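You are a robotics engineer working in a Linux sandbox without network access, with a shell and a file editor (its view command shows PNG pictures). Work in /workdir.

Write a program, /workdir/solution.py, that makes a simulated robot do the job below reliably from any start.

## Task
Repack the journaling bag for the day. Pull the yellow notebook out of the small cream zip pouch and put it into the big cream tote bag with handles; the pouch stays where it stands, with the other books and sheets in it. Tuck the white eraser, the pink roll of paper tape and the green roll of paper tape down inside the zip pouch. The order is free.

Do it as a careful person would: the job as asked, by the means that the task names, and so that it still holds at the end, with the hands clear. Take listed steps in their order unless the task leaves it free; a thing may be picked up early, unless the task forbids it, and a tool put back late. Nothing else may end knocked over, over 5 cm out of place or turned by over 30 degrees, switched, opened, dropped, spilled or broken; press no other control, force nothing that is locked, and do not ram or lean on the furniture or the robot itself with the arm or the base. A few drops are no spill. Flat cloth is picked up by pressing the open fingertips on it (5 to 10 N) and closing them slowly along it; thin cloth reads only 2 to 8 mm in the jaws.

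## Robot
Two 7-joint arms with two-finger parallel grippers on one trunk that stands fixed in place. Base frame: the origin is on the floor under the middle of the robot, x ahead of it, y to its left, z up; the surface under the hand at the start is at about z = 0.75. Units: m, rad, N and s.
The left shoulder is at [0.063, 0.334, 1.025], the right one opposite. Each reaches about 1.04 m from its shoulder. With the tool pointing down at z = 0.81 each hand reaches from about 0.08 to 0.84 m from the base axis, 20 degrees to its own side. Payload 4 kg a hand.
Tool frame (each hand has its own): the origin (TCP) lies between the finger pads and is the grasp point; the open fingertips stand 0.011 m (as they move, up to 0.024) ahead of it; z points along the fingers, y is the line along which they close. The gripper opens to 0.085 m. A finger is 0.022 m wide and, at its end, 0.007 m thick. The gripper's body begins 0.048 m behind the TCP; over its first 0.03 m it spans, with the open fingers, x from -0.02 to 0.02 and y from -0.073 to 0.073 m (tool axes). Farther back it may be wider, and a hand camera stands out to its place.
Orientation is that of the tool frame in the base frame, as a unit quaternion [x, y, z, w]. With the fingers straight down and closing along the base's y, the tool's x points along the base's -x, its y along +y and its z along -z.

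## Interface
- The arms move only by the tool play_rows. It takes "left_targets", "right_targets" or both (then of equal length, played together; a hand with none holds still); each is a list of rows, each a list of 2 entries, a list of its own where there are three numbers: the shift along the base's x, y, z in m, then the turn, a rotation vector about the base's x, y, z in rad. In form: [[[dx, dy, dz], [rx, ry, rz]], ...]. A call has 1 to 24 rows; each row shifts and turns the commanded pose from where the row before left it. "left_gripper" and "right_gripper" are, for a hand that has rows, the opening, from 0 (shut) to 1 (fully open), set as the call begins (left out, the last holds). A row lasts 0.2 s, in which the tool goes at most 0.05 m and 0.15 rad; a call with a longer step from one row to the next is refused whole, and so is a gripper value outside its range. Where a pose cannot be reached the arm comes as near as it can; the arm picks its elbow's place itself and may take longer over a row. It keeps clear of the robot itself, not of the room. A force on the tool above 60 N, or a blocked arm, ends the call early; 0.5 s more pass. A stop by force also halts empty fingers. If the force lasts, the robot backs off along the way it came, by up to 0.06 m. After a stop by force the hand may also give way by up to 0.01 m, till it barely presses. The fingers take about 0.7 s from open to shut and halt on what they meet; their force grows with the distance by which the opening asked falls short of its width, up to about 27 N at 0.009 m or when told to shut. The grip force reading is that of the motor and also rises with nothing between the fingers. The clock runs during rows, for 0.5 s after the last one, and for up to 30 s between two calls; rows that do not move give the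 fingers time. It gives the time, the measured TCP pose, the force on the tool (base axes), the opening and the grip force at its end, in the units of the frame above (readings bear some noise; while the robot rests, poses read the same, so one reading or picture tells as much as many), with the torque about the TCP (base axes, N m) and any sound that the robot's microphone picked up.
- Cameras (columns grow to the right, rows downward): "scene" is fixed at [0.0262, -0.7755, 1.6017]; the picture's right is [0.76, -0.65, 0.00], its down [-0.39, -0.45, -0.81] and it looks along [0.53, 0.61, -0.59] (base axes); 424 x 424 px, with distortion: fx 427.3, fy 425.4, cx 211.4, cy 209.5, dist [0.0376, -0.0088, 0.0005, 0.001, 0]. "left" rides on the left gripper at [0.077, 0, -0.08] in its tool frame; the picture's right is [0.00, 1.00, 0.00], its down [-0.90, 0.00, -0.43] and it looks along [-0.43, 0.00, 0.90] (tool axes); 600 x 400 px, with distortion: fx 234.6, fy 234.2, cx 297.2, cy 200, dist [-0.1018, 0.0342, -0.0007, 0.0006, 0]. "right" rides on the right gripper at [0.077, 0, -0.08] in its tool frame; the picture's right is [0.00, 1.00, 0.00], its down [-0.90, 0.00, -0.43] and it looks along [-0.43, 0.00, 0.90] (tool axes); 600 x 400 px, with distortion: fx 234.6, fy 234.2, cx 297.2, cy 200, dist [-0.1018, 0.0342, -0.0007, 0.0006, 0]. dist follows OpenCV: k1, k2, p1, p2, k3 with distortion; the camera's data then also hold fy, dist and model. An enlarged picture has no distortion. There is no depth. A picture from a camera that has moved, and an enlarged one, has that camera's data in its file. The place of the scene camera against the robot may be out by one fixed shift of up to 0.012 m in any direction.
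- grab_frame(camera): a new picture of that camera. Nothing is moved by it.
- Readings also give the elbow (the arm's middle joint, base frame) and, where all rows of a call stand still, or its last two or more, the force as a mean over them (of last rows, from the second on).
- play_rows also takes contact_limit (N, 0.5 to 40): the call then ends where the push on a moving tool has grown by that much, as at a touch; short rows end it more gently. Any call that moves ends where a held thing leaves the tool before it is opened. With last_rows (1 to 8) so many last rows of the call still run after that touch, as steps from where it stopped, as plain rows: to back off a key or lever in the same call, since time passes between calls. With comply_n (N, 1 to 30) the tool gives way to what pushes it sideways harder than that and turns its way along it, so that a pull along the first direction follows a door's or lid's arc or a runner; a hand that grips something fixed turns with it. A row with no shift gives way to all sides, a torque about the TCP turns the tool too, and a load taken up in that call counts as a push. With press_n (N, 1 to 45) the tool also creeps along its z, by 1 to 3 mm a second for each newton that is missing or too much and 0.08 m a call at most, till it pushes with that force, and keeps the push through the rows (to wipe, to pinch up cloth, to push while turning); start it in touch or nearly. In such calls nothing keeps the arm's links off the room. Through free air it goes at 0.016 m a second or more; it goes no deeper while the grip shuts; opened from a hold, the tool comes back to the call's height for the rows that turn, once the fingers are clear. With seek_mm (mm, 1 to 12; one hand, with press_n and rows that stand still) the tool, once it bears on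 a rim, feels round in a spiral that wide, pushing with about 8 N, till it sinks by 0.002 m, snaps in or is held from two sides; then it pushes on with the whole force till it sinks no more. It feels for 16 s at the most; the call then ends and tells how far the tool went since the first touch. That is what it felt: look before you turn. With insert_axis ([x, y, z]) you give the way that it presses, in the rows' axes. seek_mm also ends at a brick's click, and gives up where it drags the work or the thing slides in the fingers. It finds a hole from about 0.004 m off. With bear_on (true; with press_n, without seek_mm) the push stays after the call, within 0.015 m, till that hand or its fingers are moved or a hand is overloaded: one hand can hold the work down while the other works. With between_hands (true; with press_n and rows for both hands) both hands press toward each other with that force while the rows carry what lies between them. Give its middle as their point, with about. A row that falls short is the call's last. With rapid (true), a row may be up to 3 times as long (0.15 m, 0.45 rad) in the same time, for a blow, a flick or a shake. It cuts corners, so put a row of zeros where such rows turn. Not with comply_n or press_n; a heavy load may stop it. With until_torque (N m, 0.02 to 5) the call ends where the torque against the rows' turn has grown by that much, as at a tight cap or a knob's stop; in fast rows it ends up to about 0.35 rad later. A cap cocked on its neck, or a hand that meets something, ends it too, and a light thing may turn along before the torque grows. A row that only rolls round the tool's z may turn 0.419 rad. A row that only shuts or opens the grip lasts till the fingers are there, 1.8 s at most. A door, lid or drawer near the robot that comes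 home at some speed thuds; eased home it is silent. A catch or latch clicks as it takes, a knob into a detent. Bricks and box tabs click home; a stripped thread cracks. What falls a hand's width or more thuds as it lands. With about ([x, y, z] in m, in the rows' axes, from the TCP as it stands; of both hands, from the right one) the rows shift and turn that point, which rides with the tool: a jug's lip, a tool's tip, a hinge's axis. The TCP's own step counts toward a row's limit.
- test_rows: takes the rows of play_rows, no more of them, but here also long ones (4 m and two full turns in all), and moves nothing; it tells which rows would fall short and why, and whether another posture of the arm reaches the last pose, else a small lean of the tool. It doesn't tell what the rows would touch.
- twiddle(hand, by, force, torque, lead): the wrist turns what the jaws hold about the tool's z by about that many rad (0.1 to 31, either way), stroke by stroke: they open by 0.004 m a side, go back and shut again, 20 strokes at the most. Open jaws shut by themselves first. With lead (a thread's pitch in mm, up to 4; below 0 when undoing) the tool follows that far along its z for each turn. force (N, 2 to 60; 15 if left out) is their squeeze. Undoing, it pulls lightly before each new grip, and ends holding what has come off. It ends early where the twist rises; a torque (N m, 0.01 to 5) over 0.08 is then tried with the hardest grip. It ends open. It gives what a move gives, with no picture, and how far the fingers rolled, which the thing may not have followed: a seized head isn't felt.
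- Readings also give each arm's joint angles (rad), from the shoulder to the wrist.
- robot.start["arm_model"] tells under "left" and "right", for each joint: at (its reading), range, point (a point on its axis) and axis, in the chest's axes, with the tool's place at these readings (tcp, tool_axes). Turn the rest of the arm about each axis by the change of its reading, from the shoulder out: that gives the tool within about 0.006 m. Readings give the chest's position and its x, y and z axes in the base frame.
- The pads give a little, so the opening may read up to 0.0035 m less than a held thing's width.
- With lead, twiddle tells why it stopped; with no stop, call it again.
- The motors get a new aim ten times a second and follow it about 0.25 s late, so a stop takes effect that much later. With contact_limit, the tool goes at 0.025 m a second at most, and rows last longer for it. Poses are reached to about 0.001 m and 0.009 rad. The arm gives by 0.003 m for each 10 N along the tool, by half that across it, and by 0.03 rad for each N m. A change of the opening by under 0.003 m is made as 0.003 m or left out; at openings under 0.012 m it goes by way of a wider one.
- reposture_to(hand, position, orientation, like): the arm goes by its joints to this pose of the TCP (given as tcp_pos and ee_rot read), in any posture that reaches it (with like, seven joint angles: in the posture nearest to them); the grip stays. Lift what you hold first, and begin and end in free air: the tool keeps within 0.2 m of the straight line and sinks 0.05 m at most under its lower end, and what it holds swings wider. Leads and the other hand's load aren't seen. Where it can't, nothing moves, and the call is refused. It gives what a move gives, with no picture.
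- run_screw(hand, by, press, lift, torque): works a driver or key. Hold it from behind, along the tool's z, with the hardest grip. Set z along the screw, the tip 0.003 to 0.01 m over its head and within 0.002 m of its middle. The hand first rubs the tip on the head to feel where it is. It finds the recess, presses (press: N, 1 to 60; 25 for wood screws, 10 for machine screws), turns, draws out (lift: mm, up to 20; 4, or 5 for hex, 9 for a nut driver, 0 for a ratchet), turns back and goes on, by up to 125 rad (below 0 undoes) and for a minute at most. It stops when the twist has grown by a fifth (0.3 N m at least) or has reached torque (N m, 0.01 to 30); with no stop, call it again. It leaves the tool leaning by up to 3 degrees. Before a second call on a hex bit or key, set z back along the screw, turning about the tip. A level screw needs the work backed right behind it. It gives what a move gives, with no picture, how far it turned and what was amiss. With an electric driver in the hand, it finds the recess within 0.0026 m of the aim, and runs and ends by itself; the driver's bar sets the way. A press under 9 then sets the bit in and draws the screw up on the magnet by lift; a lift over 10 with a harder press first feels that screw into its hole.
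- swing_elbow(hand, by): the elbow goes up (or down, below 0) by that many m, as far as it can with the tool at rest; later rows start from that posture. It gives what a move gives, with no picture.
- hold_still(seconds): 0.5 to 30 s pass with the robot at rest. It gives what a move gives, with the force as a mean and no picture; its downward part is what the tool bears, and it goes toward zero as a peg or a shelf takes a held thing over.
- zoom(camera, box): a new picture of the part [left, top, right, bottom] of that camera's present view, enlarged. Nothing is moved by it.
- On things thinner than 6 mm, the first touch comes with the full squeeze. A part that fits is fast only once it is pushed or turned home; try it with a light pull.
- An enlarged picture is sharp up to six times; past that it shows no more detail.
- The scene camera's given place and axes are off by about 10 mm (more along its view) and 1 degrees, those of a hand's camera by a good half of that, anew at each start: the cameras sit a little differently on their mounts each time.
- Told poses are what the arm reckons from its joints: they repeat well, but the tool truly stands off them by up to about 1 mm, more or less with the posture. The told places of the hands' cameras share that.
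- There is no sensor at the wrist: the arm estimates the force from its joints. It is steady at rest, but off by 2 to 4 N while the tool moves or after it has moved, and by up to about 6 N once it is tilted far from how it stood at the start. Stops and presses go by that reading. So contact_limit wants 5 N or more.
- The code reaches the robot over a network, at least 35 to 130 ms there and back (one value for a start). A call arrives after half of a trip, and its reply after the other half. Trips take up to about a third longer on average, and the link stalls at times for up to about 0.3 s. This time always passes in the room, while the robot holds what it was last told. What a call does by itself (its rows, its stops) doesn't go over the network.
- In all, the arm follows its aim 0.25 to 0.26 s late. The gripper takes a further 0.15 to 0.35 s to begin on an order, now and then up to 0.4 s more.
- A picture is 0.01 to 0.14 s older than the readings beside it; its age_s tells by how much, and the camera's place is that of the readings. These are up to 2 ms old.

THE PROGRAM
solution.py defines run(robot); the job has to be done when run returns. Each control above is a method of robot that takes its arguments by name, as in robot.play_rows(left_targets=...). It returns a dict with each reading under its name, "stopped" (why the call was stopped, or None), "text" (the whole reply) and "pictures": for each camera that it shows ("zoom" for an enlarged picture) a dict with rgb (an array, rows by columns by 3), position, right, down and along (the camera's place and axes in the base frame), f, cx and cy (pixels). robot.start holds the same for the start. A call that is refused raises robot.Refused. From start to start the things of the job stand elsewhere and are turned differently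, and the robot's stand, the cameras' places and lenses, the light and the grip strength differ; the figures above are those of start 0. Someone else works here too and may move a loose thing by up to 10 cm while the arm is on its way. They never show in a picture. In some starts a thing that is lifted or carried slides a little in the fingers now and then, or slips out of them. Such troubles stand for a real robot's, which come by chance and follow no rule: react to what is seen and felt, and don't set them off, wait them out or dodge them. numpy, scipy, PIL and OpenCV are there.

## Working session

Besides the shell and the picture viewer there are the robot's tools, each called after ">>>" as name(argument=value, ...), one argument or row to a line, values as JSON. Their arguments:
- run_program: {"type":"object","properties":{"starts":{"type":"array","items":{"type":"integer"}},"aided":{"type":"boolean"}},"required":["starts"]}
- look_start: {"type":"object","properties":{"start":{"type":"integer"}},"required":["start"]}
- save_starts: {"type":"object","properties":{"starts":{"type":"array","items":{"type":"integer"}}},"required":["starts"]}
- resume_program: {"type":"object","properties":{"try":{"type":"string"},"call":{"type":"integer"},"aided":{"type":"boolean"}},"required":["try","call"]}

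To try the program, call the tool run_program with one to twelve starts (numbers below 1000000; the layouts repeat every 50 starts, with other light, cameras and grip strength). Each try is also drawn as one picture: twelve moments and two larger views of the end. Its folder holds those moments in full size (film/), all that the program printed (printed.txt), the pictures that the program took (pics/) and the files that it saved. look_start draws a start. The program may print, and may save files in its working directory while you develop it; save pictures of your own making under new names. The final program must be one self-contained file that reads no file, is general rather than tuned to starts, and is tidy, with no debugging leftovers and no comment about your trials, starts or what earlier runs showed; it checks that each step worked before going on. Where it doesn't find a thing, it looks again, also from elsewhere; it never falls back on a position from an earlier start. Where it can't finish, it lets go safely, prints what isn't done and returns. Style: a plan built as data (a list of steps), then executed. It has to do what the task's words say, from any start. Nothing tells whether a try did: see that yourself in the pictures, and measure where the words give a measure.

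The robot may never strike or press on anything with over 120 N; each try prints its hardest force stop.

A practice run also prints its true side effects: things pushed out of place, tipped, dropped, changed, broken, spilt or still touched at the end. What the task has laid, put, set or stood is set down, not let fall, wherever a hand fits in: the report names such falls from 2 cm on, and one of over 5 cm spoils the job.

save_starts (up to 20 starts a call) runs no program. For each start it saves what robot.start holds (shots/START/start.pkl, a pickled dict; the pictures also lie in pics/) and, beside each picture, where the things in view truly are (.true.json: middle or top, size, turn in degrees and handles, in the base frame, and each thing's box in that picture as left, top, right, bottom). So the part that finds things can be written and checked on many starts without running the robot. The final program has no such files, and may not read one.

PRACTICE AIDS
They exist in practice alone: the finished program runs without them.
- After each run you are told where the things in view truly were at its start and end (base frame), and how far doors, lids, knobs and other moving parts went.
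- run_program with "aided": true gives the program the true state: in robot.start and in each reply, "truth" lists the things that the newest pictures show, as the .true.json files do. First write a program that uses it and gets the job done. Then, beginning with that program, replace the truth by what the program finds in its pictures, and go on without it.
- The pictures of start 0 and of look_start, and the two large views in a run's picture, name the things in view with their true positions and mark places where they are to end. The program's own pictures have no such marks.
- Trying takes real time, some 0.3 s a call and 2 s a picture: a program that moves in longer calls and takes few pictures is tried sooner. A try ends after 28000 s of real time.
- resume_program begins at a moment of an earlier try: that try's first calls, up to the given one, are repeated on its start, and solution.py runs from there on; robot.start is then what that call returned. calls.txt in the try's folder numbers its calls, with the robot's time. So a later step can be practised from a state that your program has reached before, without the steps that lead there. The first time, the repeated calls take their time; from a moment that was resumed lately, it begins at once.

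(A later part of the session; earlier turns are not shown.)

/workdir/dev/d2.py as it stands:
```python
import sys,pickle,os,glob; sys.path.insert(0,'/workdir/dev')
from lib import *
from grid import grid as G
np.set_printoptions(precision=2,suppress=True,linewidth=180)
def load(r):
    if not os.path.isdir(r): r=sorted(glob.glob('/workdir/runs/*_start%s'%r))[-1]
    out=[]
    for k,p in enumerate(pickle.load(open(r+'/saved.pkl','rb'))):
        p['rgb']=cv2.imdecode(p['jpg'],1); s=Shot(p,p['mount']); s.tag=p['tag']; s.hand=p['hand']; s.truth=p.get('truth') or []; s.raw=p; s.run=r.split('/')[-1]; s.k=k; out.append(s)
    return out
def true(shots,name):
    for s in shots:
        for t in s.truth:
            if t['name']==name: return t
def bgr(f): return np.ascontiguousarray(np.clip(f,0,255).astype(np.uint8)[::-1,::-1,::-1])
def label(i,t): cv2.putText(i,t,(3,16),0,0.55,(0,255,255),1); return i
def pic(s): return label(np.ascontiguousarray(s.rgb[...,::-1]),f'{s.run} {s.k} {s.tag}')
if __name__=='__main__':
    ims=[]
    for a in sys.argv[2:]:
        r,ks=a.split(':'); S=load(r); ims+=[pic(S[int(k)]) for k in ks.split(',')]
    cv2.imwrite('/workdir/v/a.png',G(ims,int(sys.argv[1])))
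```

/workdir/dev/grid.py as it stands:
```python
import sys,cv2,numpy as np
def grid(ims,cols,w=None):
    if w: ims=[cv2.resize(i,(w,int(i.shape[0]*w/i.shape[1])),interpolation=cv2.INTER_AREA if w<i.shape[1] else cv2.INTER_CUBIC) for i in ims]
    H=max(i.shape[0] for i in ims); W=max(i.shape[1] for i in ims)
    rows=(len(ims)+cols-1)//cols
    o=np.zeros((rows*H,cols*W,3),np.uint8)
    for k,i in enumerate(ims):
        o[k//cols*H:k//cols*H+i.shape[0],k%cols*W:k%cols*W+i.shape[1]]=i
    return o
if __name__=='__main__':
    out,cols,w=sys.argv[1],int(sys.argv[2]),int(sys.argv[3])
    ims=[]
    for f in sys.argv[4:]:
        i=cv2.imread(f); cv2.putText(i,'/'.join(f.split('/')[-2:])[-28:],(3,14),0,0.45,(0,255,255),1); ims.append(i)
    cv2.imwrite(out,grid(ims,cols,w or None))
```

>>> run_program(
  starts=[307,306,314,316,317,318,319,320,321,322,323,324],
  aided=true,
)

```text
start 307: the program ran to its end; ended at 314 s after 146 calls; force stops 0; side effects: none; picture: runs/038_start307/film.png
truly, at the start (base frame, m): yellow notebook middle [0.677, -0.156, 0.808], turned 82.0 degrees; canvas tote bag middle [0.968, 0.024, 0.834]; eraser middle [0.22, -0.147, 0.756], turned 96.0 degrees; canvas zip pouch middle [0.671, -0.155, 0.808]; washi tape roll middle [0.323, 0.098, 0.757], turned -54.0 degrees; washi tape roll middle [0.517, 0.294, 0.757], turned -38.0 degrees; sticker sheet middle [0.663, -0.179, 0.807], its own corners [[0.605, -0.173, 0.751], [0.72, -0.189, 0.751], [0.72, -0.185, 0.862], [0.606, -0.169, 0.862]], 10% lying open; sticker sheet middle [0.663, -0.178, 0.805], its own corners [[0.602, -0.171, 0.751], [0.723, -0.187, 0.751], [0.724, -0.185, 0.859], [0.603, -0.169, 0.859]], 10% lying open; kraft card middle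 [0.666, -0.181, 0.807], its own corners [[0.621, -0.177, 0.751], [0.711, -0.189, 0.751], [0.711, -0.185, 0.863], [0.622, -0.173, 0.863]], 11% lying open; grey notebook middle [0.67, -0.17, 0.802], turned 83.0 degrees; grey notebook cover middle [0.671, -0.162, 0.803], turned to -0.0 degrees (shut 0.0, open 180.0); yellow notebook cover middle [0.678, -0.149, 0.807], turned to 0.0 degrees (shut 0.0, open 180.0); zip pull middle [0.759, -0.178, 0.877], turned to -5.7 degrees (shut 0.0, open 25.0); white memo book middle [0.679, -0.139, 0.803], turned -89.0 degrees; white memo book cover middle [0.68, -0.133, 0.804], turned to -0.0 degrees (shut 0.0, open 180.0); black sticker album cover middle [0.679, -0.128, 0.8], turned to -0.0 degrees (shut 0.0, open 180.0)
truly, at the end (base frame, m): yellow notebook middle [0.918, 0.025, 0.808], turned -178.0 degrees; canvas tote bag middle [0.967, 0.024, 0.835]; canvas zip pouch middle [0.671, -0.155, 0.808]
truly, parts that move: grey notebook cover turns from 0 (shut) to 180 (open) degrees: -0 at the start, -0 to 0.1 on the way, 0 at the end; yellow notebook cover turns from 0 (shut) to 180 (open) degrees: 0 at the start, -0.1 to 0 on the way, -0 at the end; zip pull turns from 0 (shut) to 25 (open) degrees: -5.7 at the start, -6.1 to 25 on the way, 25 at the end; white memo book cover turns from 0 (shut) to 180 (open) degrees: -0 at the start, -0 to -0 on the way, -0 at the end; black sticker album cover turns from 0 (shut) to 180 (open) degrees: -0 at the start, -0 to -0 on the way, -0 at the end; pink sticker book cover turns from 0 (shut) to 180 (open) degrees: -0 at the start, -0 to -0 on the way, -0 at the end; key ring turns from 0 (shut) to 120 (open) degrees: -2.6 at the start, -30.5 to 0.2 on the way, -20 at the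 end; lobster clasp turns from 0 (shut) to 110 (open) degrees: -1.8 at the start, -15.5 to -1.8 on the way, -7.7 at the end

start 306: the program ran to its end; ended at 323 s after 158 calls; force stops 0; side effects: none; picture: runs/038_start306/film.png
truly, at the start (base frame, m): yellow notebook middle [0.677, -0.206, 0.808], turned 82.0 degrees; canvas tote bag middle [0.968, -0.026, 0.834]; eraser middle [0.629, -0.111, 0.756], turned -70.0 degrees; canvas zip pouch middle [0.671, -0.205, 0.808]; washi tape roll middle [0.401, 0.228, 0.757], turned 118.0 degrees; washi tape roll middle [0.711, 0.183, 0.757], turned -132.0 degrees
truly, at the end (base frame, m): yellow notebook middle [0.923, -0.025, 0.808], turned -179.0 degrees; canvas tote bag middle [0.967, -0.026, 0.834]; eraser middle [0.728, -0.212, 0.78], turned 172.0 degrees; canvas zip pouch middle [0.671, -0.206, 0.808]; washi tape roll middle [0.69, -0.206, 0.772], turned 173.0 degrees
truly, parts that move: grey notebook cover turns from 0 (shut) to 180 (open) degrees: -0 at the start, -0 to 0.4 on the way, -0 at the end; zip pull turns from 0 (shut) to 25 (open) degrees: -5.7 at the start, -5.7 to 25 on the way, 25 at the end; key ring turns from 0 (shut) to 120 (open) degrees: -2.6 at the start, -29.3 to -1.3 on the way, -21.2 at the end; yellow notebook cover turns from 0 (shut) to 180 (open) degrees: 0 at the start, 0 to 0 on the way, 0 at the end; pink sticker book cover turns from 0 (shut) to 180 (open) degrees: -0 at the start, -0 to -0 on the way, -0 at the end; lobster clasp turns from 0 (shut) to 110 (open) degrees: -1.8 at the start, -16 to -1.8 on the way, -10.1 at the end; flowered planner strap turns from 0 (shut) to 90 (open) degrees: -0 at the start, -0 to -0 on the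 way, -0 at the end; flowered planner cover turns from 0 (shut) to 180 (open) degrees: 0 at the start, 0 to 0 on the way, 0 at the end
tuck the green roll into the pouch: the right arm was stopped: stopped in row 15 (right hand): the held thing left the tool; the commanded pose is now the measured one

start 314: the program ran to its end; ended at 308 s after 154 calls; force stops 0; side effects: none; picture: runs/038_start314/film.png
truly, at the start (base frame, m): yellow notebook middle [0.677, -0.356, 0.808], turned 82.0 degrees; canvas tote bag middle [0.968, -0.176, 0.834]; eraser middle [0.385, -0.095, 0.756], turned 48.0 degrees; canvas zip pouch middle [0.671, -0.355, 0.808]; washi tape roll middle [0.626, -0.141, 0.757], turned -148.0 degrees; washi tape roll middle [0.776, -0.027, 0.757], turned 160.0 degrees
truly, at the end (base frame, m): yellow notebook middle [0.917, -0.175, 0.808], turned -180.0 degrees; canvas tote bag middle [0.967, -0.176, 0.835]; canvas zip pouch middle [0.671, -0.356, 0.808]; washi tape roll middle [0.653, -0.354, 0.771], turned 172.0 degrees; washi tape roll middle [0.698, -0.357, 0.771], turned 173.0 degrees
truly, parts that move: yellow notebook cover turns from 0 (shut) to 180 (open) degrees: 0 at the start, -0.1 to 0 on the way, -0 at the end; grey notebook cover turns from 0 (shut) to 180 (open) degrees: -0 at the start, -0 to 0.1 on the way, -0 at the end; white memo book cover turns from 0 (shut) to 180 (open) degrees: -0 at the start, -0 to -0 on the way, -0 at the end; zip pull turns from 0 (shut) to 25 (open) degrees: -5.7 at the start, -5.7 to 25 on the way, 25 at the end; black sticker album cover turns from 0 (shut) to 180 (open) degrees: -0 at the start, -0 to -0 on the way, -0 at the end; key ring turns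 from 0 (shut) to 120 (open) degrees: -2.6 at the start, -24.3 to -2.6 on the way, -16.9 at the end; lobster clasp turns from 0 (shut) to 110 (open) degrees: -1.8 at the start, -9.7 to -1.8 on the way, -7.2 at the end; flowered planner strap turns from 0 (shut) to 90 (open) degrees: -0 at the start, -0 to -0 on the way, -0 at the end
tuck the eraser into the pouch: the right arm was stopped: stopped in row 7 (right hand): the held thing left the tool; the commanded pose is now the measured one

start 316: the program ran to its end; ended at 438 s after 272 calls; force stops 0; side effects: grey notebook was pushed out of place; pouch slider was pushed out of place; memo book was pushed out of place; sticker album was pushed out of place; pouch was pushed out of place; sticker sheet was pushed out of place; picture: runs/038_start316/film.png
truly, at the start (base frame, m): yellow notebook middle [0.677, -0.356, 0.808], turned 82.0 degrees; canvas tote bag middle [0.968, -0.176, 0.834]; eraser middle [0.469, -0.354, 0.756], turned -53.0 degrees; canvas zip pouch middle [0.671, -0.355, 0.808]; washi tape roll middle [0.493, -0.193, 0.757], turned -125.0 degrees; washi tape roll middle [0.315, 0.085, 0.757], turned -47.0 degrees
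truly, at the end (base frame, m): yellow notebook middle [0.677, -0.344, 0.792], turned -98.0 degrees; canvas tote bag middle [0.968, -0.176, 0.834]; eraser middle [0.469, -0.354, 0.756], turned -53.0 degrees; canvas zip pouch middle [0.681, -0.293, 0.77]; washi tape roll middle [0.493, -0.193, 0.757], turned -125.0 degrees; washi tape roll middle [0.315, 0.085, 0.757], turned -47.0 degrees
truly, parts that move: yellow notebook cover turns from 0 (shut) to 180 (open) degrees: 0 at the start, 0 to 0 on the way, -0 at the end; zip pull turns from 0 (shut) to 25 (open) degrees: -5.7 at the start, -5.7 to 25 on the way, 21 at the end; lobster clasp turns from 0 (shut) to 110 (open) degrees: -1.8 at the start, -16.8 to 7 on the way, 7 at the end; grey notebook cover turns from 0 (shut) to 180 (open) degrees: -0 at the start, -0 to -0 on the way, -0 at the end; white memo book cover turns from 0 (shut) to 180 (open) degrees: -0 at the start, -0 to -0 on the way, -0 at the end; black sticker album cover turns from 0 (shut) to 180 (open) degrees: -0 at the start, -0 to 0.4 on the way, 0.4 at the end; key ring turns from 0 (shut) to 120 (open) degrees: -2.6 at the start, -29.5 to 5.5 on the way, 5.5 at the end; flowered planner strap turns from 0 (shut) to 90 (open) degrees: -0 at the start, -0 to -0 on the way, -0 at the end
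move the yellow notebook from the pouch into the tote: the fingers do not hold it
move the yellow notebook from the pouch into the tote: the pouch is not where it was
move the yellow notebook from the pouch into the tote: the pouch is not where it was
move the yellow notebook from the pouch into the tote: the pouch is not where it was
move the yellow notebook from the pouch into the tote: the pouch is not where it was
move the yellow notebook from the pouch into the tote: the pouch is not where it was
NOT DONE: move the yellow notebook from the pouch into the tote
see that there is room in the pouch: the pouch is not where it was
see that there is room in the pouch: the pouch is not where it was
see that there is room in the pouch: the pouch is not where it was
see that there is room in the pouch: the pouch is not where it was
see that there is room in the pouch: the pouch is not where it was
see that there is room in the pouch: the pouch is not where it was
NOT DONE: see that there is room in the pouch
NOT DONE: tuck the pink roll into the pouch
NOT DONE: tuck the green roll into the pouch
NOT DONE: tuck the eraser into the pouch
NOT DONE: bring the hands clear

start 317: the program ran to its end; ended at 387 s after 195 calls; force stops 0; side effects: none; picture: runs/038_start317/film.png
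truly, at the start (base frame, m): yellow notebook middle [0.677, -0.256, 0.808], turned 82.0 degrees; canvas tote bag middle [0.968, -0.076, 0.834]; eraser middle [0.46, 0.126, 0.756], turned 163.0 degrees; canvas zip pouch middle [0.671, -0.255, 0.808]; washi tape roll middle [0.531, 0.022, 0.757], turned 72.0 degrees; washi tape roll middle [0.56, 0.255, 0.757], turned -34.0 degrees; sticker sheet middle [0.663, -0.279, 0.807], its own corners [[0.605, -0.273, 0.751], [0.72, -0.289, 0.751], [0.72, -0.285, 0.862], [0.606, -0.269, 0.862]], 10% lying open; sticker sheet middle [0.663, -0.278, 0.805], its own corners [[0.602, -0.271, 0.751], [0.723, -0.287, 0.751], [0.724, -0.285, 0.859], [0.603, -0.269, 0.859]], 10% lying open; yellow notebook cover middle [0.678, -0.249, 0.807], turned to 0.0 degrees (shut 0.0, open 180.0); white memo book cover middle [0.68, -0.233, 0.804], turned to -0.0 degrees (shut 0.0, open 180.0); kraft card middle [0.666, -0.281, 0.807], its own corners [[0.621, -0.277, 0.751], [0.711, -0.289, 0.751], [0.711, -0.285, 0.863], [0.622, -0.273, 0.863]], 11% lying open; white memo book middle [0.679, -0.239, 0.803], turned -89.0 degrees; grey notebook cover middle [0.671, -0.262, 0.803], turned to -0.0 degrees (shut 0.0, open 180.0); black sticker album cover middle [0.679, -0.228, 0.8], turned to -0.0 degrees (shut 0.0, open 180.0); black sticker album middle [0.679, -0.23, 0.799], turned -97.0 degrees; grey notebook middle [0.67, -0.27, 0.802], turned 83.0 degrees
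truly, at the end (base frame, m): yellow notebook middle [0.92, -0.076, 0.808], turned -179.0 degrees; canvas tote bag middle [0.967, -0.076, 0.835]; eraser middle [0.62, -0.245, 0.778], turned 172.0 degrees; canvas zip pouch middle [0.671, -0.255, 0.808]; washi tape roll middle [0.705, -0.258, 0.772], turned 171.0 degrees
truly, parts that move: yellow notebook cover turns from 0 (shut) to 180 (open) degrees: 0 at the start, 0 to 0 on the way, 0 at the end; white memo book cover turns from 0 (shut) to 180 (open) degrees: -0 at the start, -0 to -0 on the way, -0 at the end; grey notebook cover turns from 0 (shut) to 180 (open) degrees: -0 at the start, -0 to -0 on the way, 0 at the end; black sticker album cover turns from 0 (shut) to 180 (open) degrees: -0 at the start, -0 to -0 on the way, -0 at the end; zip pull turns from 0 (shut) to 25 (open) degrees: -5.7 at the start, -5.7 to 25 on the way, 25 at the end; key ring turns from 0 (shut) to 120 (open) degrees: -2.6 at the start, -29.8 to -0.6 on the way, -19.7 at the end; lobster clasp turns from 0 (shut) to 110 (open) degrees: -1.8 at the start, -16.1 to -1.8 on the way, -9.2 at the end; flowered planner strap turns from 0 (shut) to 90 (open) degrees: -0 at the start, -0 to -0 on the way, -0 at the end
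move the yellow notebook from the pouch into the tote: the right arm was stopped: stopped in row 3 (right hand): the held thing left the tool; the commanded pose is now the measured one
tuck the green roll into the pouch: the right arm was stopped: stopped in row 24 (right hand): the held thing left the tool; the commanded pose is now the measured one
tuck the green roll into the pouch: the right arm was stopped: stopped in row 8 (right hand): the held thing left the tool; the commanded pose is now the measured one

start 318: the program ran to its end; ended at 321 s after 153 calls; force stops 0; side effects: none; picture: runs/038_start318/film.png
truly, at the start (base frame, m): yellow notebook middle [0.677, -0.256, 0.808], turned 82.0 degrees; canvas tote bag middle [0.968, -0.076, 0.834]; eraser middle [0.34, -0.205, 0.756], turned 166.0 degrees; canvas zip pouch middle [0.671, -0.255, 0.808]; washi tape roll middle [0.728, -0.143, 0.757], turned 112.0 degrees; washi tape roll middle [0.603, -0.029, 0.757], turned 118.0 degrees; sticker sheet middle [0.663, -0.279, 0.807], its own corners [[0.605, -0.273, 0.751], [0.72, -0.289, 0.751], [0.72, -0.285, 0.862], [0.605, -0.27, 0.862]], 10% lying open; kraft card middle [0.666, -0.282, 0.807], its own corners [[0.621, -0.277, 0.751], [0.711, -0.289, 0.751], [0.711, -0.285, 0.863], [0.622, -0.273, 0.863]], 11% lying open; sticker sheet middle [0.663, -0.278, 0.805], its own corners [[0.602, -0.271, 0.751], [0.723, -0.287, 0.751], [0.723, -0.285, 0.859], [0.602, -0.269, 0.859]], 10% lying open; grey notebook middle [0.67, -0.27, 0.802], turned 83.0 degrees; grey notebook cover middle [0.671, -0.262, 0.803], turned to -0.0 degrees (shut 0.0, open 180.0); zip pull middle [0.759, -0.278, 0.877], turned to -5.7 degrees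 (shut 0.0, open 25.0); yellow notebook cover middle [0.678, -0.249, 0.807], turned to 0.0 degrees (shut 0.0, open 180.0); white memo book middle [0.679, -0.24, 0.803], turned -89.0 degrees; white memo book cover middle [0.68, -0.233, 0.804], turned to -0.0 degrees (shut 0.0, open 180.0); black sticker album cover middle [0.679, -0.228, 0.8], turned to -0.0 degrees (shut 0.0, open 180.0)
truly, at the end (base frame, m): yellow notebook middle [0.919, -0.078, 0.808], turned -179.0 degrees; canvas tote bag middle [0.967, -0.076, 0.835]; canvas zip pouch middle [0.671, -0.255, 0.808]; washi tape roll middle [0.649, -0.249, 0.771], turned -9.0 degrees; washi tape roll middle [0.695, -0.256, 0.771], turned 173.0 degrees
truly, parts that move: grey notebook cover turns from 0 (shut) to 180 (open) degrees: -0 at the start, -0 to -0 on the way, 0 at the end; zip pull turns from 0 (shut) to 25 (open) degrees: -5.7 at the start, -5.9 to 25 on the way, 25 at the end; yellow notebook cover turns from 0 (shut) to 180 (open) degrees: 0 at the start, -0.1 to 0 on the way, -0 at the end; white memo book cover turns from 0 (shut) to 180 (open) degrees: -0 at the start, -0 to -0 on the way, -0 at the end; black sticker album cover turns from 0 (shut) to 180 (open) degrees: -0 at the start, -0 to -0 on the way, -0 at the end; key ring turns from 0 (shut) to 120 (open) degrees: -2.6 at the start, -30.3 to -0.2 on the way, -20.6 at the end; lobster clasp turns from 0 (shut) to 110 (open) degrees: -1.8 at the start, -16.6 to -1.8 on the way, -9.1 at the end; flowered planner strap turns from 0 (shut) to 90 (open) degrees: -0 at the start, -0 to -0 on the way, -0 at the end
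tuck the green roll into the pouch: the right arm was stopped: stopped in row 17 (right hand): the held thing left the tool; the commanded pose is now the measured one

start 319: the program ran to its end; ended at 306 s after 170 calls; force stops 0; side effects: none; picture: runs/038_start319/film.png
truly, at the start (base frame, m): yellow notebook middle [0.677, -0.056, 0.808], turned 82.0 degrees; canvas tote bag middle [0.968, 0.124, 0.834]; eraser middle [0.239, 0.062, 0.756], turned 58.0 degrees; canvas zip pouch middle [0.671, -0.055, 0.808]; washi tape roll middle [0.694, 0.212, 0.757], turned -111.0 degrees; washi tape roll middle [0.553, 0.319, 0.757], turned 40.0 degrees
truly, at the end (base frame, m): yellow notebook middle [0.915, 0.136, 0.808], turned -180.0 degrees; canvas tote bag middle [0.967, 0.124, 0.835]; eraser middle [0.239, 0.062, 0.756], turned 58.0 degrees; canvas zip pouch middle [0.674, -0.055, 0.808]; washi tape roll middle [0.694, 0.212, 0.757], turned -111.0 degrees; washi tape roll middle [0.553, 0.319, 0.757], turned 40.0 degrees
truly, parts that move: flowered planner strap turns from 0 (shut) to 90 (open) degrees: -0 at the start, -0 to -0 on the way, -0 at the end; pink sticker book cover turns from 0 (shut) to 180 (open) degrees: -0 at the start, -0 to -0 on the way, -0 at the end; zip pull turns from 0 (shut) to 25 (open) degrees: -5.7 at the start, -5.7 to 25 on the way, 25 at the end; key ring turns from 0 (shut) to 120 (open) degrees: -2.6 at the start, -23 to -2.6 on the way, -22 at the end; lobster clasp turns from 0 (shut) to 110 (open) degrees: -1.8 at the start, -13.2 to -1.8 on the way, -13.2 at the end; grey notebook cover turns from 0 (shut) to 180 (open) degrees: -0 at the start, -0 to -0 on the way, 0 at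 the end; yellow notebook cover turns from 0 (shut) to 180 (open) degrees: 0 at the start, 0 to 0 on the way, -0 at the end; flowered planner cover turns from 0 (shut) to 180 (open) degrees: 0 at the start, 0 to 0 on the way, 0 at the end
see that there is room in the pouch: the pouch is not where it was
see that there is room in the pouch: the pouch is not where it was
see that there is room in the pouch: the pouch is not where it was
see that there is room in the pouch: the pouch is not where it was
see that there is room in the pouch: the pouch is not where it was
see that there is room in the pouch: the pouch is not where it was
NOT DONE: see that there is room in the pouch
NOT DONE: tuck the pink roll into the pouch
NOT DONE: tuck the green roll into the pouch
NOT DONE: tuck the eraser into the pouch
NOT DONE: bring the hands clear

start 320: the program ran to its end; ended at 346 s after 163 calls; force stops 0; side effects: none; picture: runs/038_start320/film.png
truly, at the start (base frame, m): yellow notebook middle [0.677, -0.056, 0.808], turned 82.0 degrees; canvas tote bag middle [0.968, 0.124, 0.834]; eraser middle [0.432, -0.148, 0.756], turned -156.0 degrees; canvas zip pouch middle [0.671, -0.055, 0.808]; washi tape roll middle [0.547, 0.227, 0.757], turned 12.0 degrees; washi tape roll middle [0.451, 0.196, 0.757], turned -164.0 degrees
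truly, at the end (base frame, m): yellow notebook middle [0.916, 0.137, 0.808], turned 180.0 degrees; canvas tote bag middle [0.967, 0.124, 0.835]; canvas zip pouch middle [0.671, -0.055, 0.808]; washi tape roll middle [0.645, -0.05, 0.771], turned -7.0 degrees; washi tape roll middle [0.7, -0.056, 0.772], turned 172.0 degrees
truly, parts that move: flowered planner strap turns from 0 (shut) to 90 (open) degrees: -0 at the start, -0 to -0 on the way, -0 at the end; pink sticker book cover turns from 0 (shut) to 180 (open) degrees: -0 at the start, -0 to -0 on the way, -0 at the end; zip pull turns from 0 (shut) to 25 (open) degrees: -5.7 at the start, -5.7 to 25 on the way, 25 at the end; key ring turns from 0 (shut) to 120 (open) degrees: -2.6 at the start, -30.2 to -0.6 on the way, -20.1 at the end; lobster clasp turns from 0 (shut) to 110 (open) degrees: -1.8 at the start, -16.1 to -1.8 on the way, -9.9 at the end; grey notebook cover turns from 0 (shut) to 180 (open) degrees: -0 at the start, -0 to 0.2 on the way, 0 at the end; yellow notebook cover turns from 0 (shut) to 180 (open) degrees: 0 at the start, 0 to 0 on the way, -0 at the end; flowered planner cover turns from 0 (shut) to 180 (open) degrees: 0 at the start, 0 to 0 on the way, 0 at the end
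tuck the eraser into the pouch: it does not stand upright between the books

start 321: the program ran to its end; ended at 318 s after 142 calls; force stops 0; side effects: none; picture: runs/038_start321/film.png
truly, at the start (base frame, m): yellow notebook middle [0.677, -0.056, 0.808], turned 82.0 degrees; canvas tote bag middle [0.968, 0.124, 0.834]; eraser middle [0.278, 0.022, 0.756], turned -102.0 degrees; canvas zip pouch middle [0.671, -0.055, 0.808]; washi tape roll middle [0.643, 0.222, 0.757], turned 13.0 degrees; washi tape roll middle [0.495, 0.429, 0.757], turned 122.0 degrees
truly, at the end (base frame, m): yellow notebook middle [0.916, 0.137, 0.808], turned 180.0 degrees; canvas tote bag middle [0.967, 0.124, 0.834]; eraser middle [0.605, -0.04, 0.783], turned 172.0 degrees; canvas zip pouch middle [0.671, -0.055, 0.808]; washi tape roll middle [0.656, -0.051, 0.771], turned 173.0 degrees; washi tape roll middle [0.697, -0.055, 0.771], turned -8.0 degrees
truly, parts that move: flowered planner strap turns from 0 (shut) to 90 (open) degrees: -0 at the start, -0 to -0 on the way, -0 at the end; pink sticker book cover turns from 0 (shut) to 180 (open) degrees: -0 at the start, -0 to -0 on the way, -0 at the end; zip pull turns from 0 (shut) to 25 (open) degrees: -5.7 at the start, -5.7 to 25 on the way, 25 at the end; key ring turns from 0 (shut) to 120 (open) degrees: -2.6 at the start, -29.8 to -1.5 on the way, -21.3 at the end; lobster clasp turns from 0 (shut) to 110 (open) degrees: -1.8 at the start, -16.2 to -1.8 on the way, -10.5 at the end; grey notebook cover turns from 0 (shut) to 180 (open) degrees: -0 at the start, -0 to 0.6 on the way, 0 at the end; yellow notebook cover turns from 0 (shut) to 180 (open) degrees: 0 at the start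, 0 to 0 on the way, -0 at the end; flowered planner cover turns from 0 (shut) to 180 (open) degrees: 0 at the start, 0 to 0 on the way, 0 at the end

start 322: the program ran to its end; ended at 299 s after 140 calls; force stops 0; side effects: none; picture: runs/038_start322/film.png
truly, at the start (base frame, m): yellow notebook middle [0.677, -0.156, 0.808], turned 82.0 degrees; canvas tote bag middle [0.968, 0.024, 0.834]; eraser middle [0.611, -0.047, 0.756], turned -142.0 degrees; canvas zip pouch middle [0.671, -0.155, 0.808]; washi tape roll middle [0.512, 0.139, 0.757], turned -112.0 degrees; washi tape roll middle [0.696, 0.007, 0.757], turned -13.0 degrees; sticker sheet middle [0.663, -0.179, 0.807], its own corners [[0.605, -0.173, 0.751], [0.72, -0.189, 0.751], [0.72, -0.185, 0.862], [0.606, -0.169, 0.862]], 10% lying open; grey notebook middle [0.67, -0.17, 0.802], turned 83.0 degrees; grey notebook cover middle [0.671, -0.162, 0.803], turned to -0.0 degrees (shut 0.0, open 180.0); yellow notebook cover middle [0.678, -0.149, 0.807], turned to 0.0 degrees (shut 0.0, open 180.0); zip pull middle [0.759, -0.178, 0.877], turned to -5.7 degrees (shut 0.0, open 25.0)
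truly, at the end (base frame, m): yellow notebook middle [0.919, 0.023, 0.808], turned -178.0 degrees; canvas tote bag middle [0.967, 0.024, 0.835]; canvas zip pouch middle [0.672, -0.155, 0.808]; washi tape roll middle [0.606, -0.144, 0.771], turned -8.0 degrees
truly, parts that move: grey notebook cover turns from 0 (shut) to 180 (open) degrees: -0 at the start, -0 to -0 on the way, 0 at the end; yellow notebook cover turns from 0 (shut) to 180 (open) degrees: 0 at the start, -0.1 to 0 on the way, 0 at the end; zip pull turns from 0 (shut) to 25 (open) degrees: -5.7 at the start, -5.7 to 25 on the way, 25 at the end; pink sticker book cover turns from 0 (shut) to 180 (open) degrees: -0 at the start, -0 to -0 on the way, -0 at the end; key ring turns from 0 (shut) to 120 (open) degrees: -2.6 at the start, -28.2 to 1.7 on the way, -20.6 at the end; lobster clasp turns from 0 (shut) to 110 (open) degrees: -1.8 at the start, -14.8 to -1.8 on the way, -9 at the end; flowered planner strap turns from 0 (shut) to 90 (open) degrees: -0 at the start, -0 to -0 on the way, -0 at the end; flowered planner cover turns from 0 (shut) to 180 (open) degrees: 0 at the start, 0 to 0 on the way, 0 at the end

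start 323: the program ran to its end; ended at 295 s after 141 calls; force stops 0; side effects: none; picture: runs/038_start323/film.png
truly, at the start (base frame, m): yellow notebook middle [0.677, -0.106, 0.808], turned 82.0 degrees; canvas tote bag middle [0.968, 0.074, 0.834]; eraser middle [0.308, -0.123, 0.756], turned 35.0 degrees; canvas zip pouch middle [0.671, -0.105, 0.808]; washi tape roll middle [0.53, 0.166, 0.757], turned 96.0 degrees; washi tape roll middle [0.635, 0.234, 0.757], turned 165.0 degrees
truly, at the end (base frame, m): yellow notebook middle [0.916, 0.086, 0.808], turned -180.0 degrees; canvas tote bag middle [0.967, 0.074, 0.835]; canvas zip pouch middle [0.671, -0.106, 0.808]; washi tape roll middle [0.628, -0.099, 0.771], turned -5.0 degrees
truly, parts that move: pink sticker book cover turns from 0 (shut) to 180 (open) degrees: -0 at the start, -0 to -0 on the way, -0 at the end; zip pull turns from 0 (shut) to 25 (open) degrees: -5.7 at the start, -5.7 to 25 on the way, 25 at the end; key ring turns from 0 (shut) to 120 (open) degrees: -2.6 at the start, -29.6 to 0 on the way, -20.3 at the end; lobster clasp turns from 0 (shut) to 110 (open) degrees: -1.8 at the start, -16.7 to -1.8 on the way, -9.5 at the end; grey notebook cover turns from 0 (shut) to 180 (open) degrees: -0 at the start, -0 to -0 on the way, 0 at the end; yellow notebook cover turns from 0 (shut) to 180 (open) degrees: 0 at the start, 0 to 0 on the way, -0 at the end; flowered planner strap turns from 0 (shut) to 90 (open) degrees: -0 at the start, -0 to -0 on the way, -0 at the end; flowered planner cover turns from 0 (shut) to 180 (open) degrees: 0 at the start, 0 to 0 on the way, 0 at the end

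start 324: the program ran to its end; ended at 352 s after 165 calls; force stops 0; side effects: none; picture: runs/038_start324/film.png
truly, at the start (base frame, m): yellow notebook middle [0.677, -0.056, 0.808], turned 82.0 degrees; canvas tote bag middle [0.968, 0.124, 0.834]; eraser middle [0.528, 0.09, 0.756], turned -120.0 degrees; canvas zip pouch middle [0.671, -0.055, 0.808]; washi tape roll middle [0.667, 0.06, 0.757], turned -131.0 degrees; washi tape roll middle [0.776, 0.287, 0.757], turned 151.0 degrees
truly, at the end (base frame, m): yellow notebook middle [0.92, 0.135, 0.808], turned 97.0 degrees; canvas tote bag middle [0.967, 0.124, 0.834]; eraser middle [0.703, -0.059, 0.762], turned -5.0 degrees; canvas zip pouch middle [0.671, -0.055, 0.808]
truly, parts that move: flowered planner strap turns from 0 (shut) to 90 (open) degrees: -0 at the start, -0 to -0 on the way, -0 at the end; pink sticker book cover turns from 0 (shut) to 180 (open) degrees: -0 at the start, -0 to -0 on the way, -0 at the end; zip pull turns from 0 (shut) to 25 (open) degrees: -5.7 at the start, -5.7 to 25 on the way, 25 at the end; key ring turns from 0 (shut) to 120 (open) degrees: -2.6 at the start, -30.7 to -1.5 on the way, -21.7 at the end; lobster clasp turns from 0 (shut) to 110 (open) degrees: -1.8 at the start, -18 to -1.8 on the way, -9.6 at the end; grey notebook cover turns from 0 (shut) to 180 (open) degrees: -0 at the start, -0 to -0 on the way, 0 at the end; yellow notebook cover turns from 0 (shut) to 180 (open) degrees: 0 at the start, 0 to 0 on the way, -0 at the end; flowered planner cover turns from 0 (shut) to 180 (open) degrees: 0 at the start, 0 to 0 on the way, 0 at the end
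tuck the eraser into the pouch: the left arm was stopped: stopped in row 7 (left hand): the held thing left the tool; the commanded pose is now the measured one
```

```bash
cd /workdir/runs; sed -n 10,36p 038_start316/log.txt | cut -c1-200; echo; sed -n 10,44p 038_start319/log.txt | cut -c1-200; cd ../dev; python d2.py 3 316:8,9,11 319:9,11,12
```

```text
  53.9 pinch_notebook
  53.9   grasp right head -7 pitch 5 side 0 width 13 tilt 0 shift 0 cost 0.14
  53.9 park
  86.3   unwind left True [-0.7 -0.1 -0.1  1.5 -0.1  1.5  0.1]
  93.2   look 6 look_into_tote right w 85.2 
  93.2   spot tote at [ 973.2 -171.5]  score 0.64 moved [ 0.8 -1.7] err [5.2 4.5]
  93.2 notebook_in_pouch
  98.1   look 7 notebook_in_pouch right w 85.2 
 101.4   look 8 look_into_pouch right w 85.2 
 101.4   spot pouch at [ 672.4 -355.2]  score 0.86 moved [-1.5  1.5] err [ 1.4 -0.2]
 101.4   grasp right head -8 pitch 5 side 0 width 13 tilt 0 shift 0 cost 0.14
 105.6   look 9 pinch_notebook right w 22.3 
 105.6   book: second look - first [-1.   0.1] yaw -8.0 352.2 first - true [0.5 1.7]
 109.7   lower 0.3 [1.0, -1.4, 3.1]
 111.5   hold w 13.7 dz 1.7
 111.5 deepen_grip
 111.5 lift_notebook
 114.4 stand_notebook
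 117.8   lower 0.3 [0.5, -1.2, 1.9]
 117.8 regrip_notebook
 121.3   lower -0.6 [0.3, -1.8, 2.9]
 123.1   TROUBLE in hold Trouble('the fingers do not hold it') w 0.0 [ 668.  -352.9  965.4] [-0.1  0.7 -0.1  1.1  0.1  1.3  0. ]
 123.1 recover
 124.7 park
 129.2   unwind right True [-0.7 -0.1 -0.1  1.5 -0.1  1.5  0.1]
 131.5 pinch_notebook
 131.5   grasp right head -7 pitch 5 side 0 width 13 tilt 0 shift 0 cost 0.14

  52.4 pinch_notebook
  52.4   grasp left head -7 pitch 15 side 0 width 13 tilt 0 shift 0 cost 0.64
  88.9   look 6 look_into_tote left w 85.2 
  88.9   spot tote at [974.6 131.6]  score 0.65 moved [0. 0.] err [6.6 7.6]
  88.9 notebook_in_pouch
  93.6   look 7 notebook_in_pouch left w 85.2 
  96.6   look 8 look_into_pouch left w 85.2 
  96.6   spot pouch at [673.8 -52.8]  score 0.82 moved [-0.8  3.1] err [2.8 2.2]
  96.6   grasp left head -8 pitch 15 side 0 width 13 tilt 0 shift 0 cost 0.64
 100.2   look 9 pinch_notebook left w 22.1 
 100.2   book: second look - first [-0.1 -1. ] yaw -8.1 352.2 first - true [0.9 4.2]
 105.1   lower 0.7 [-0.1, -1.6, 3.1]
 107.0   hold w 13.2 dz 3.7
 107.0 deepen_grip
 107.0 lift_notebook
 109.9 stand_notebook
 113.4   lower -3.0 [-0.9, 0.1, 1.3]
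 113.4 regrip_notebook
 116.5   lower -0.6 [0.7, -0.7, 1.2]
 118.5   hold w 13.7 dz -19.0
 118.5 stow_notebook
 133.9   stowed at 7.4 [1.3, -0.3, -1.9]
 141.4 confirm_notebook
 146.9   look 10 look_into_tote left w 85.2 
 146.9   spot tote at [974.6 131.6]  score 0.65 moved [0. 0.] err [7.6 7.6]
 146.9 confirm_gap
 146.9 notebook_in_pouch
 151.8   look 11 notebook_in_pouch left w 85.2 
 155.0   look 12 look_into_pouch left w 85.2 
 155.0   spot pouch None true [0.674, -0.055, 0.808]
 158.9   look 13 look_into_pouch left w 85.2 
 158.9   spot pouch None true [0.674, -0.055, 0.808]
 162.0   look 14 look_into_pouch left w 85.2 
 162.0   spot pouch None true [0.674, -0.055, 0.808]
 164.9   look 15 look_into_pouch left w 85.2 
```

View /workdir/v/a.png

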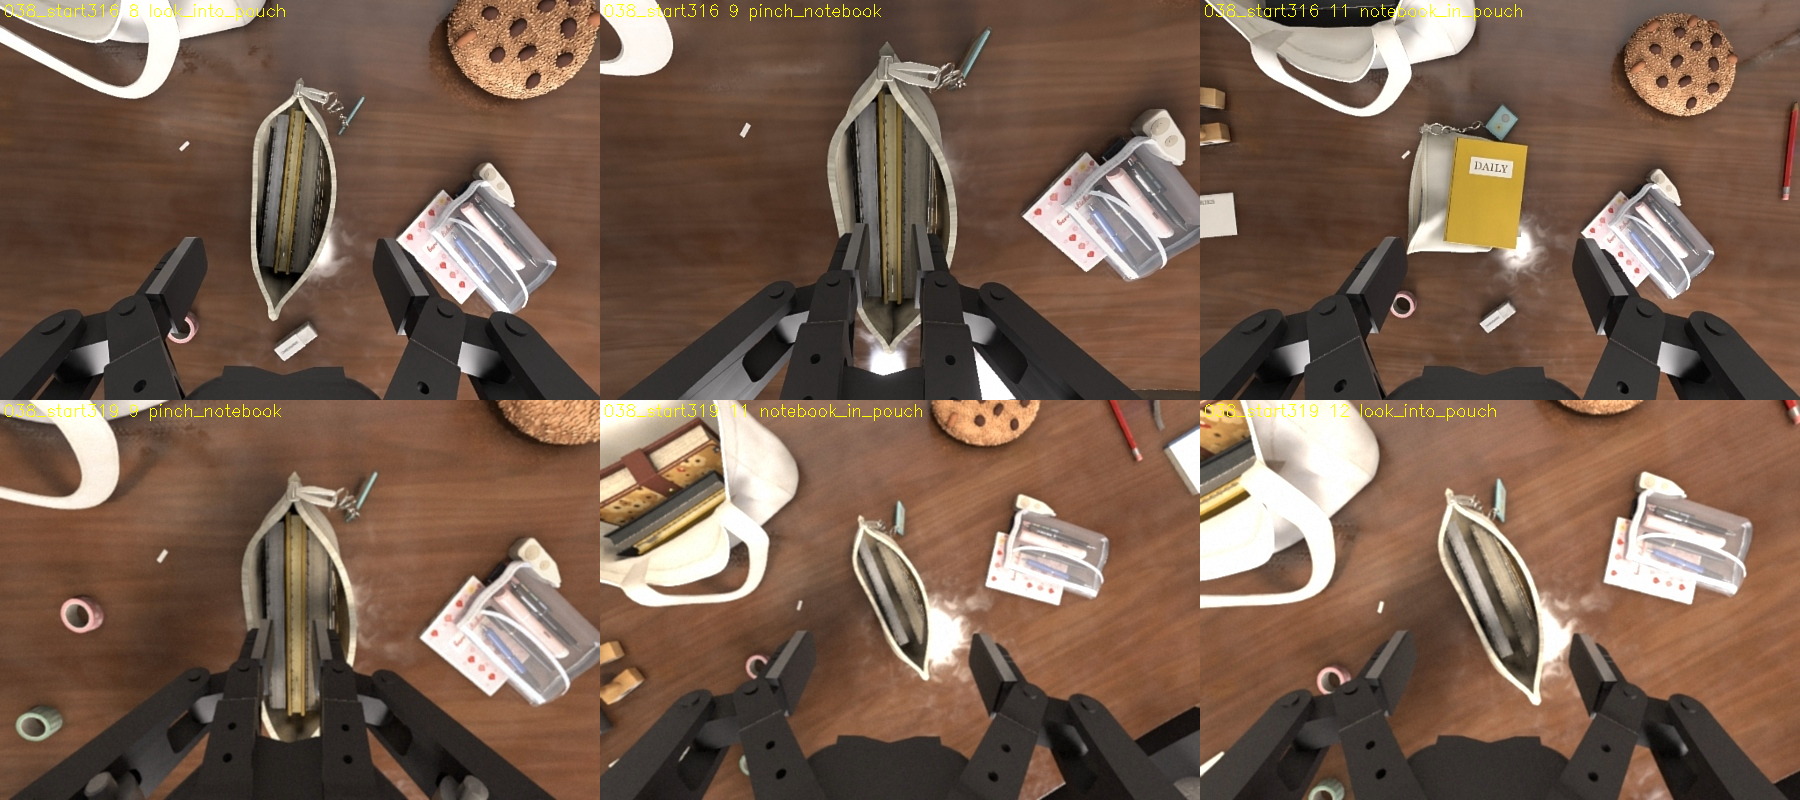

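```bash
cd /workdir/runs; awk '$2>104 && $2<126' 038_start316/calls.txt | cut -c1-150; ls 038_start316/film 038_start316/pics | head -30; grep -h -A7 "hold w 1[234]" 03[458]*/log.txt | grep -E "hold w 1|lower" | awk '{ $1=""; printf "%s |", $0; if (NR%4==0) print ""}' | cut -c1-170 | head -40
```

```text
32 104.5 s play_rows
33 105.6 s hold_still
34 105.7 s grab_frame
35 107.0 s play_rows
36 109.7 s play_rows
37 111.5 s play_rows
38 112.8 s play_rows
39 114.4 s play_rows
40 116.5 s play_rows
41 117.8 s play_rows
42 119.8 s play_rows
43 121.3 s play_rows
44 123.1 s play_rows
45 124.7 s play_rows
038_start316/film:
00_0s.png
01_24s.png
02_85s.png
03_104s.png
04_125s.png
05_150s.png
06_188s.png
07_224s.png
08_263s.png
09_310s.png
10_382s.png
11_438s.png

038_start316/pics:
000_left.json
000_left.png
000_right.json
000_right.png
000_scene.json
000_scene.png
004_left.json
004_left.png
008_left.json
008_left.png
011_left.json
011_left.png
017_right.json
017_right.png
021_right.json
 hold w 13.7 dz 0.3 | hold w 13.2 dz 0.8 | lower 0.1 [-0.3, -2.0, -0.2] | lower 0.1 [0.6, -1.8, 0.5] |
 hold w 13.7 dz -18.8 | hold w 13.6 dz 1.2 | lower 0.4 [-0.7, -1.7, 2.5] | lower 0.0 [-1.8, -1.1, 2.6] |
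 hold w 13.6 dz -19.1 | hold w 13.2 dz 1.2 | lower -5.9 [0.4, 1.2, -0.5] | lower -0.3 [0.5, 1.2, 0.0] |
 hold w 13.3 dz 0.8 | lower 0.1 [2.1, 1.5, -1.2] | lower -0.3 [1.2, 1.0, -0.4] | hold w 13.3 dz -19.4 |
 hold w 13.7 dz 1.0 | lower 0.4 [-0.1, 0.7, -0.6] | lower 0.1 [-0.7, -1.2, 0.3] | hold w 13.7 dz -19.0 |
 hold w 13.7 dz 0.5 | hold w 13.7 dz 0.6 | lower 0.2 [-1.1, 0.7, 1.9] | lower -0.1 [-1.1, 1.3, 0.1] |
 hold w 13.3 dz -19.1 | hold w 13.5 dz 0.7 | lower 0.3 [-1.0, 0.9, -1.4] | lower -0.5 [-2.7, 0.7, -0.5] |
 hold w 13.2 dz -19.5 | hold w 13.7 dz 0.6 | lower 0.2 [-0.4, 0.3, 0.8] | lower 0.0 [-0.2, -0.3, 0.4] |
 hold w 13.7 dz -19.0 | hold w 13.1 dz 0.4 | lower 0.6 [0.7, 2.4, 0.1] | lower -0.5 [1.4, 1.1, -0.7] |
 hold w 13.4 dz -19.3 | hold w 13.2 dz 0.5 | lower 0.3 [-0.4, -0.5, 0.6] | lower -0.2 [0.6, 0.2, 0.5] |
 hold w 13.2 dz -18.7 | hold w 13.6 dz 1.0 | lower 0.4 [0.3, -1.2, -0.9] | lower -0.6 [-0.6, -0.6, 0.2] |
 hold w 13.6 dz -18.5 | hold w 13.7 dz 0.4 | lower 0.1 [-1.0, 1.9, -0.9] | lower 0.0 [-0.8, 2.4, -0.1] |
 hold w 13.7 dz -19.0 | hold w 13.7 dz 0.3 | lower 0.2 [0.0, -2.2, 1.3] | lower -0.4 [0.4, -0.2, 1.9] |
 hold w 13.7 dz -19.2 | hold w 13.2 dz 1.2 | hold w 13.2 dz 1.2 | lower -0.0 [0.4, 1.0, 0.2] |
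 lower -0.2 [-0.1, 1.2, 0.2] | hold w 13.6 dz -19.1 | hold w 13.7 dz 0.7 | hold w 13.7 dz 0.7 |
 lower 0.2 [-2.1, 0.1, 0.9] | lower 0.4 [-1.2, -0.8, 1.5] | hold w 13.3 dz -18.6 | hold w 13.3 dz 0.6 |
 lower 0.1 [-0.1, 2.7, 0.8] | lower -0.5 [-1.4, 2.3, 0.1] | hold w 13.7 dz -19.3 | hold w 13.7 dz 0.8 |
 lower 0.2 [-1.6, 0.2, -1.2] | lower -0.7 [-0.1, -1.3, 1.5] | hold w 13.7 dz -19.2 | hold w 13.6 dz 0.7 |
 lower 0.1 [-0.6, -2.5, 1.5] | lower -0.7 [0.0, -1.7, -0.1] | hold w 13.2 dz -19.4 | hold w 13.3 dz 2.0 |
 lower 0.2 [0.5, 0.3, 2.5] | lower -0.4 [0.5, 0.0, 2.8] | hold w 13.7 dz -19.0 | hold w 13.7 dz 1.7 |
 lower 0.3 [0.5, -1.2, 1.9] | lower -0.6 [0.3, -1.8, 2.9] | hold w 13.7 dz 0.7 | hold w 13.1 dz 0.6 |
 lower 0.3 [-0.6, 3.5, -0.1] | lower 0.1 [-1.3, -0.1, -0.3] | hold w 13.7 dz -18.7 | hold w 13.6 dz -0.1 |
 lower 0.3 [-1.4, -0.6, 0.3] | lower -0.9 [-0.4, 0.5, -0.6] | hold w 13.2 dz -19.9 | hold w 13.2 dz 3.7 |
 lower -3.0 [-0.9, 0.1, 1.3] | lower -0.6 [0.7, -0.7, 1.2] | hold w 13.7 dz -19.0 | hold w 13.7 dz 0.5 |
 lower 0.2 [1.0, -0.4, 0.8] | lower -0.8 [0.8, -0.2, 0.9] | hold w 13.3 dz -19.4 | hold w 13.7 dz 0.4 |
 lower 0.0 [0.0, -1.0, -1.1] | lower -0.9 [1.0, -1.1, 0.2] | hold w 13.7 dz -18.7 | hold w 13.6 dz 0.4 |
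 lower 0.5 [0.3, 0.5, 1.2] | lower -0.9 [0.4, 0.6, 0.4] | hold w 13.6 dz -19.6 | hold w 13.7 dz 0.9 |
 lower 0.1 [0.6, 2.2, 0.8] | lower -0.4 [0.1, 0.4, 1.9] | hold w 13.7 dz -19.1 | hold w 13.2 dz 0.2 |
 lower -0.2 [0.8, -1.0, 1.4] | lower -0.2 [1.4, -0.6, 1.9] | hold w 13.7 dz -19.1 |
```

```bash
cd /workdir/dev; cat > x9.py <<'EOF'

def run(robot):
    ims = []
    def snap(tag):
        r = robot.zoom(camera='scene', box=[150, 130, 330, 310]); ims.append(cv2.resize(r['pictures']['zoom']['rgb'], (450, 450)))
        r = robot.grab_frame(camera='right'); ims.append(cv2.resize(r['pictures']['right']['rgb'][100:400,150:450], (450, 450)))
        print(tag, r.get('time'))
        for t in r.get('truth') or []:
            if t['name'] in ('yellow notebook', 'canvas zip pouch', 'white memo book', 'grey notebook'): print('   ', {k: v for k, v in t.items() if k not in ('size', 'box')})
    print(robot.start['right_tcp_pos'], robot.start['right_wrist_force'], robot.start['right_grip_width'])
    snap('start')
    still = [[[0, 0, 0], [0, 0, 0]]]
    robot.play_rows(right_targets=still * 2, right_gripper=0.021 / 0.085); snap('opened')
    robot.hold_still(seconds=0.5); snap('later')
    robot.hold_still(seconds=1.5); snap('later')
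    cv2.imwrite('seq.png', np.vstack([np.hstack(ims[0::2]), np.hstack(ims[1::2])])[..., ::-1])
EOF
cat lib.py x9.py > ../solution.py
```

```text
(no output)
```

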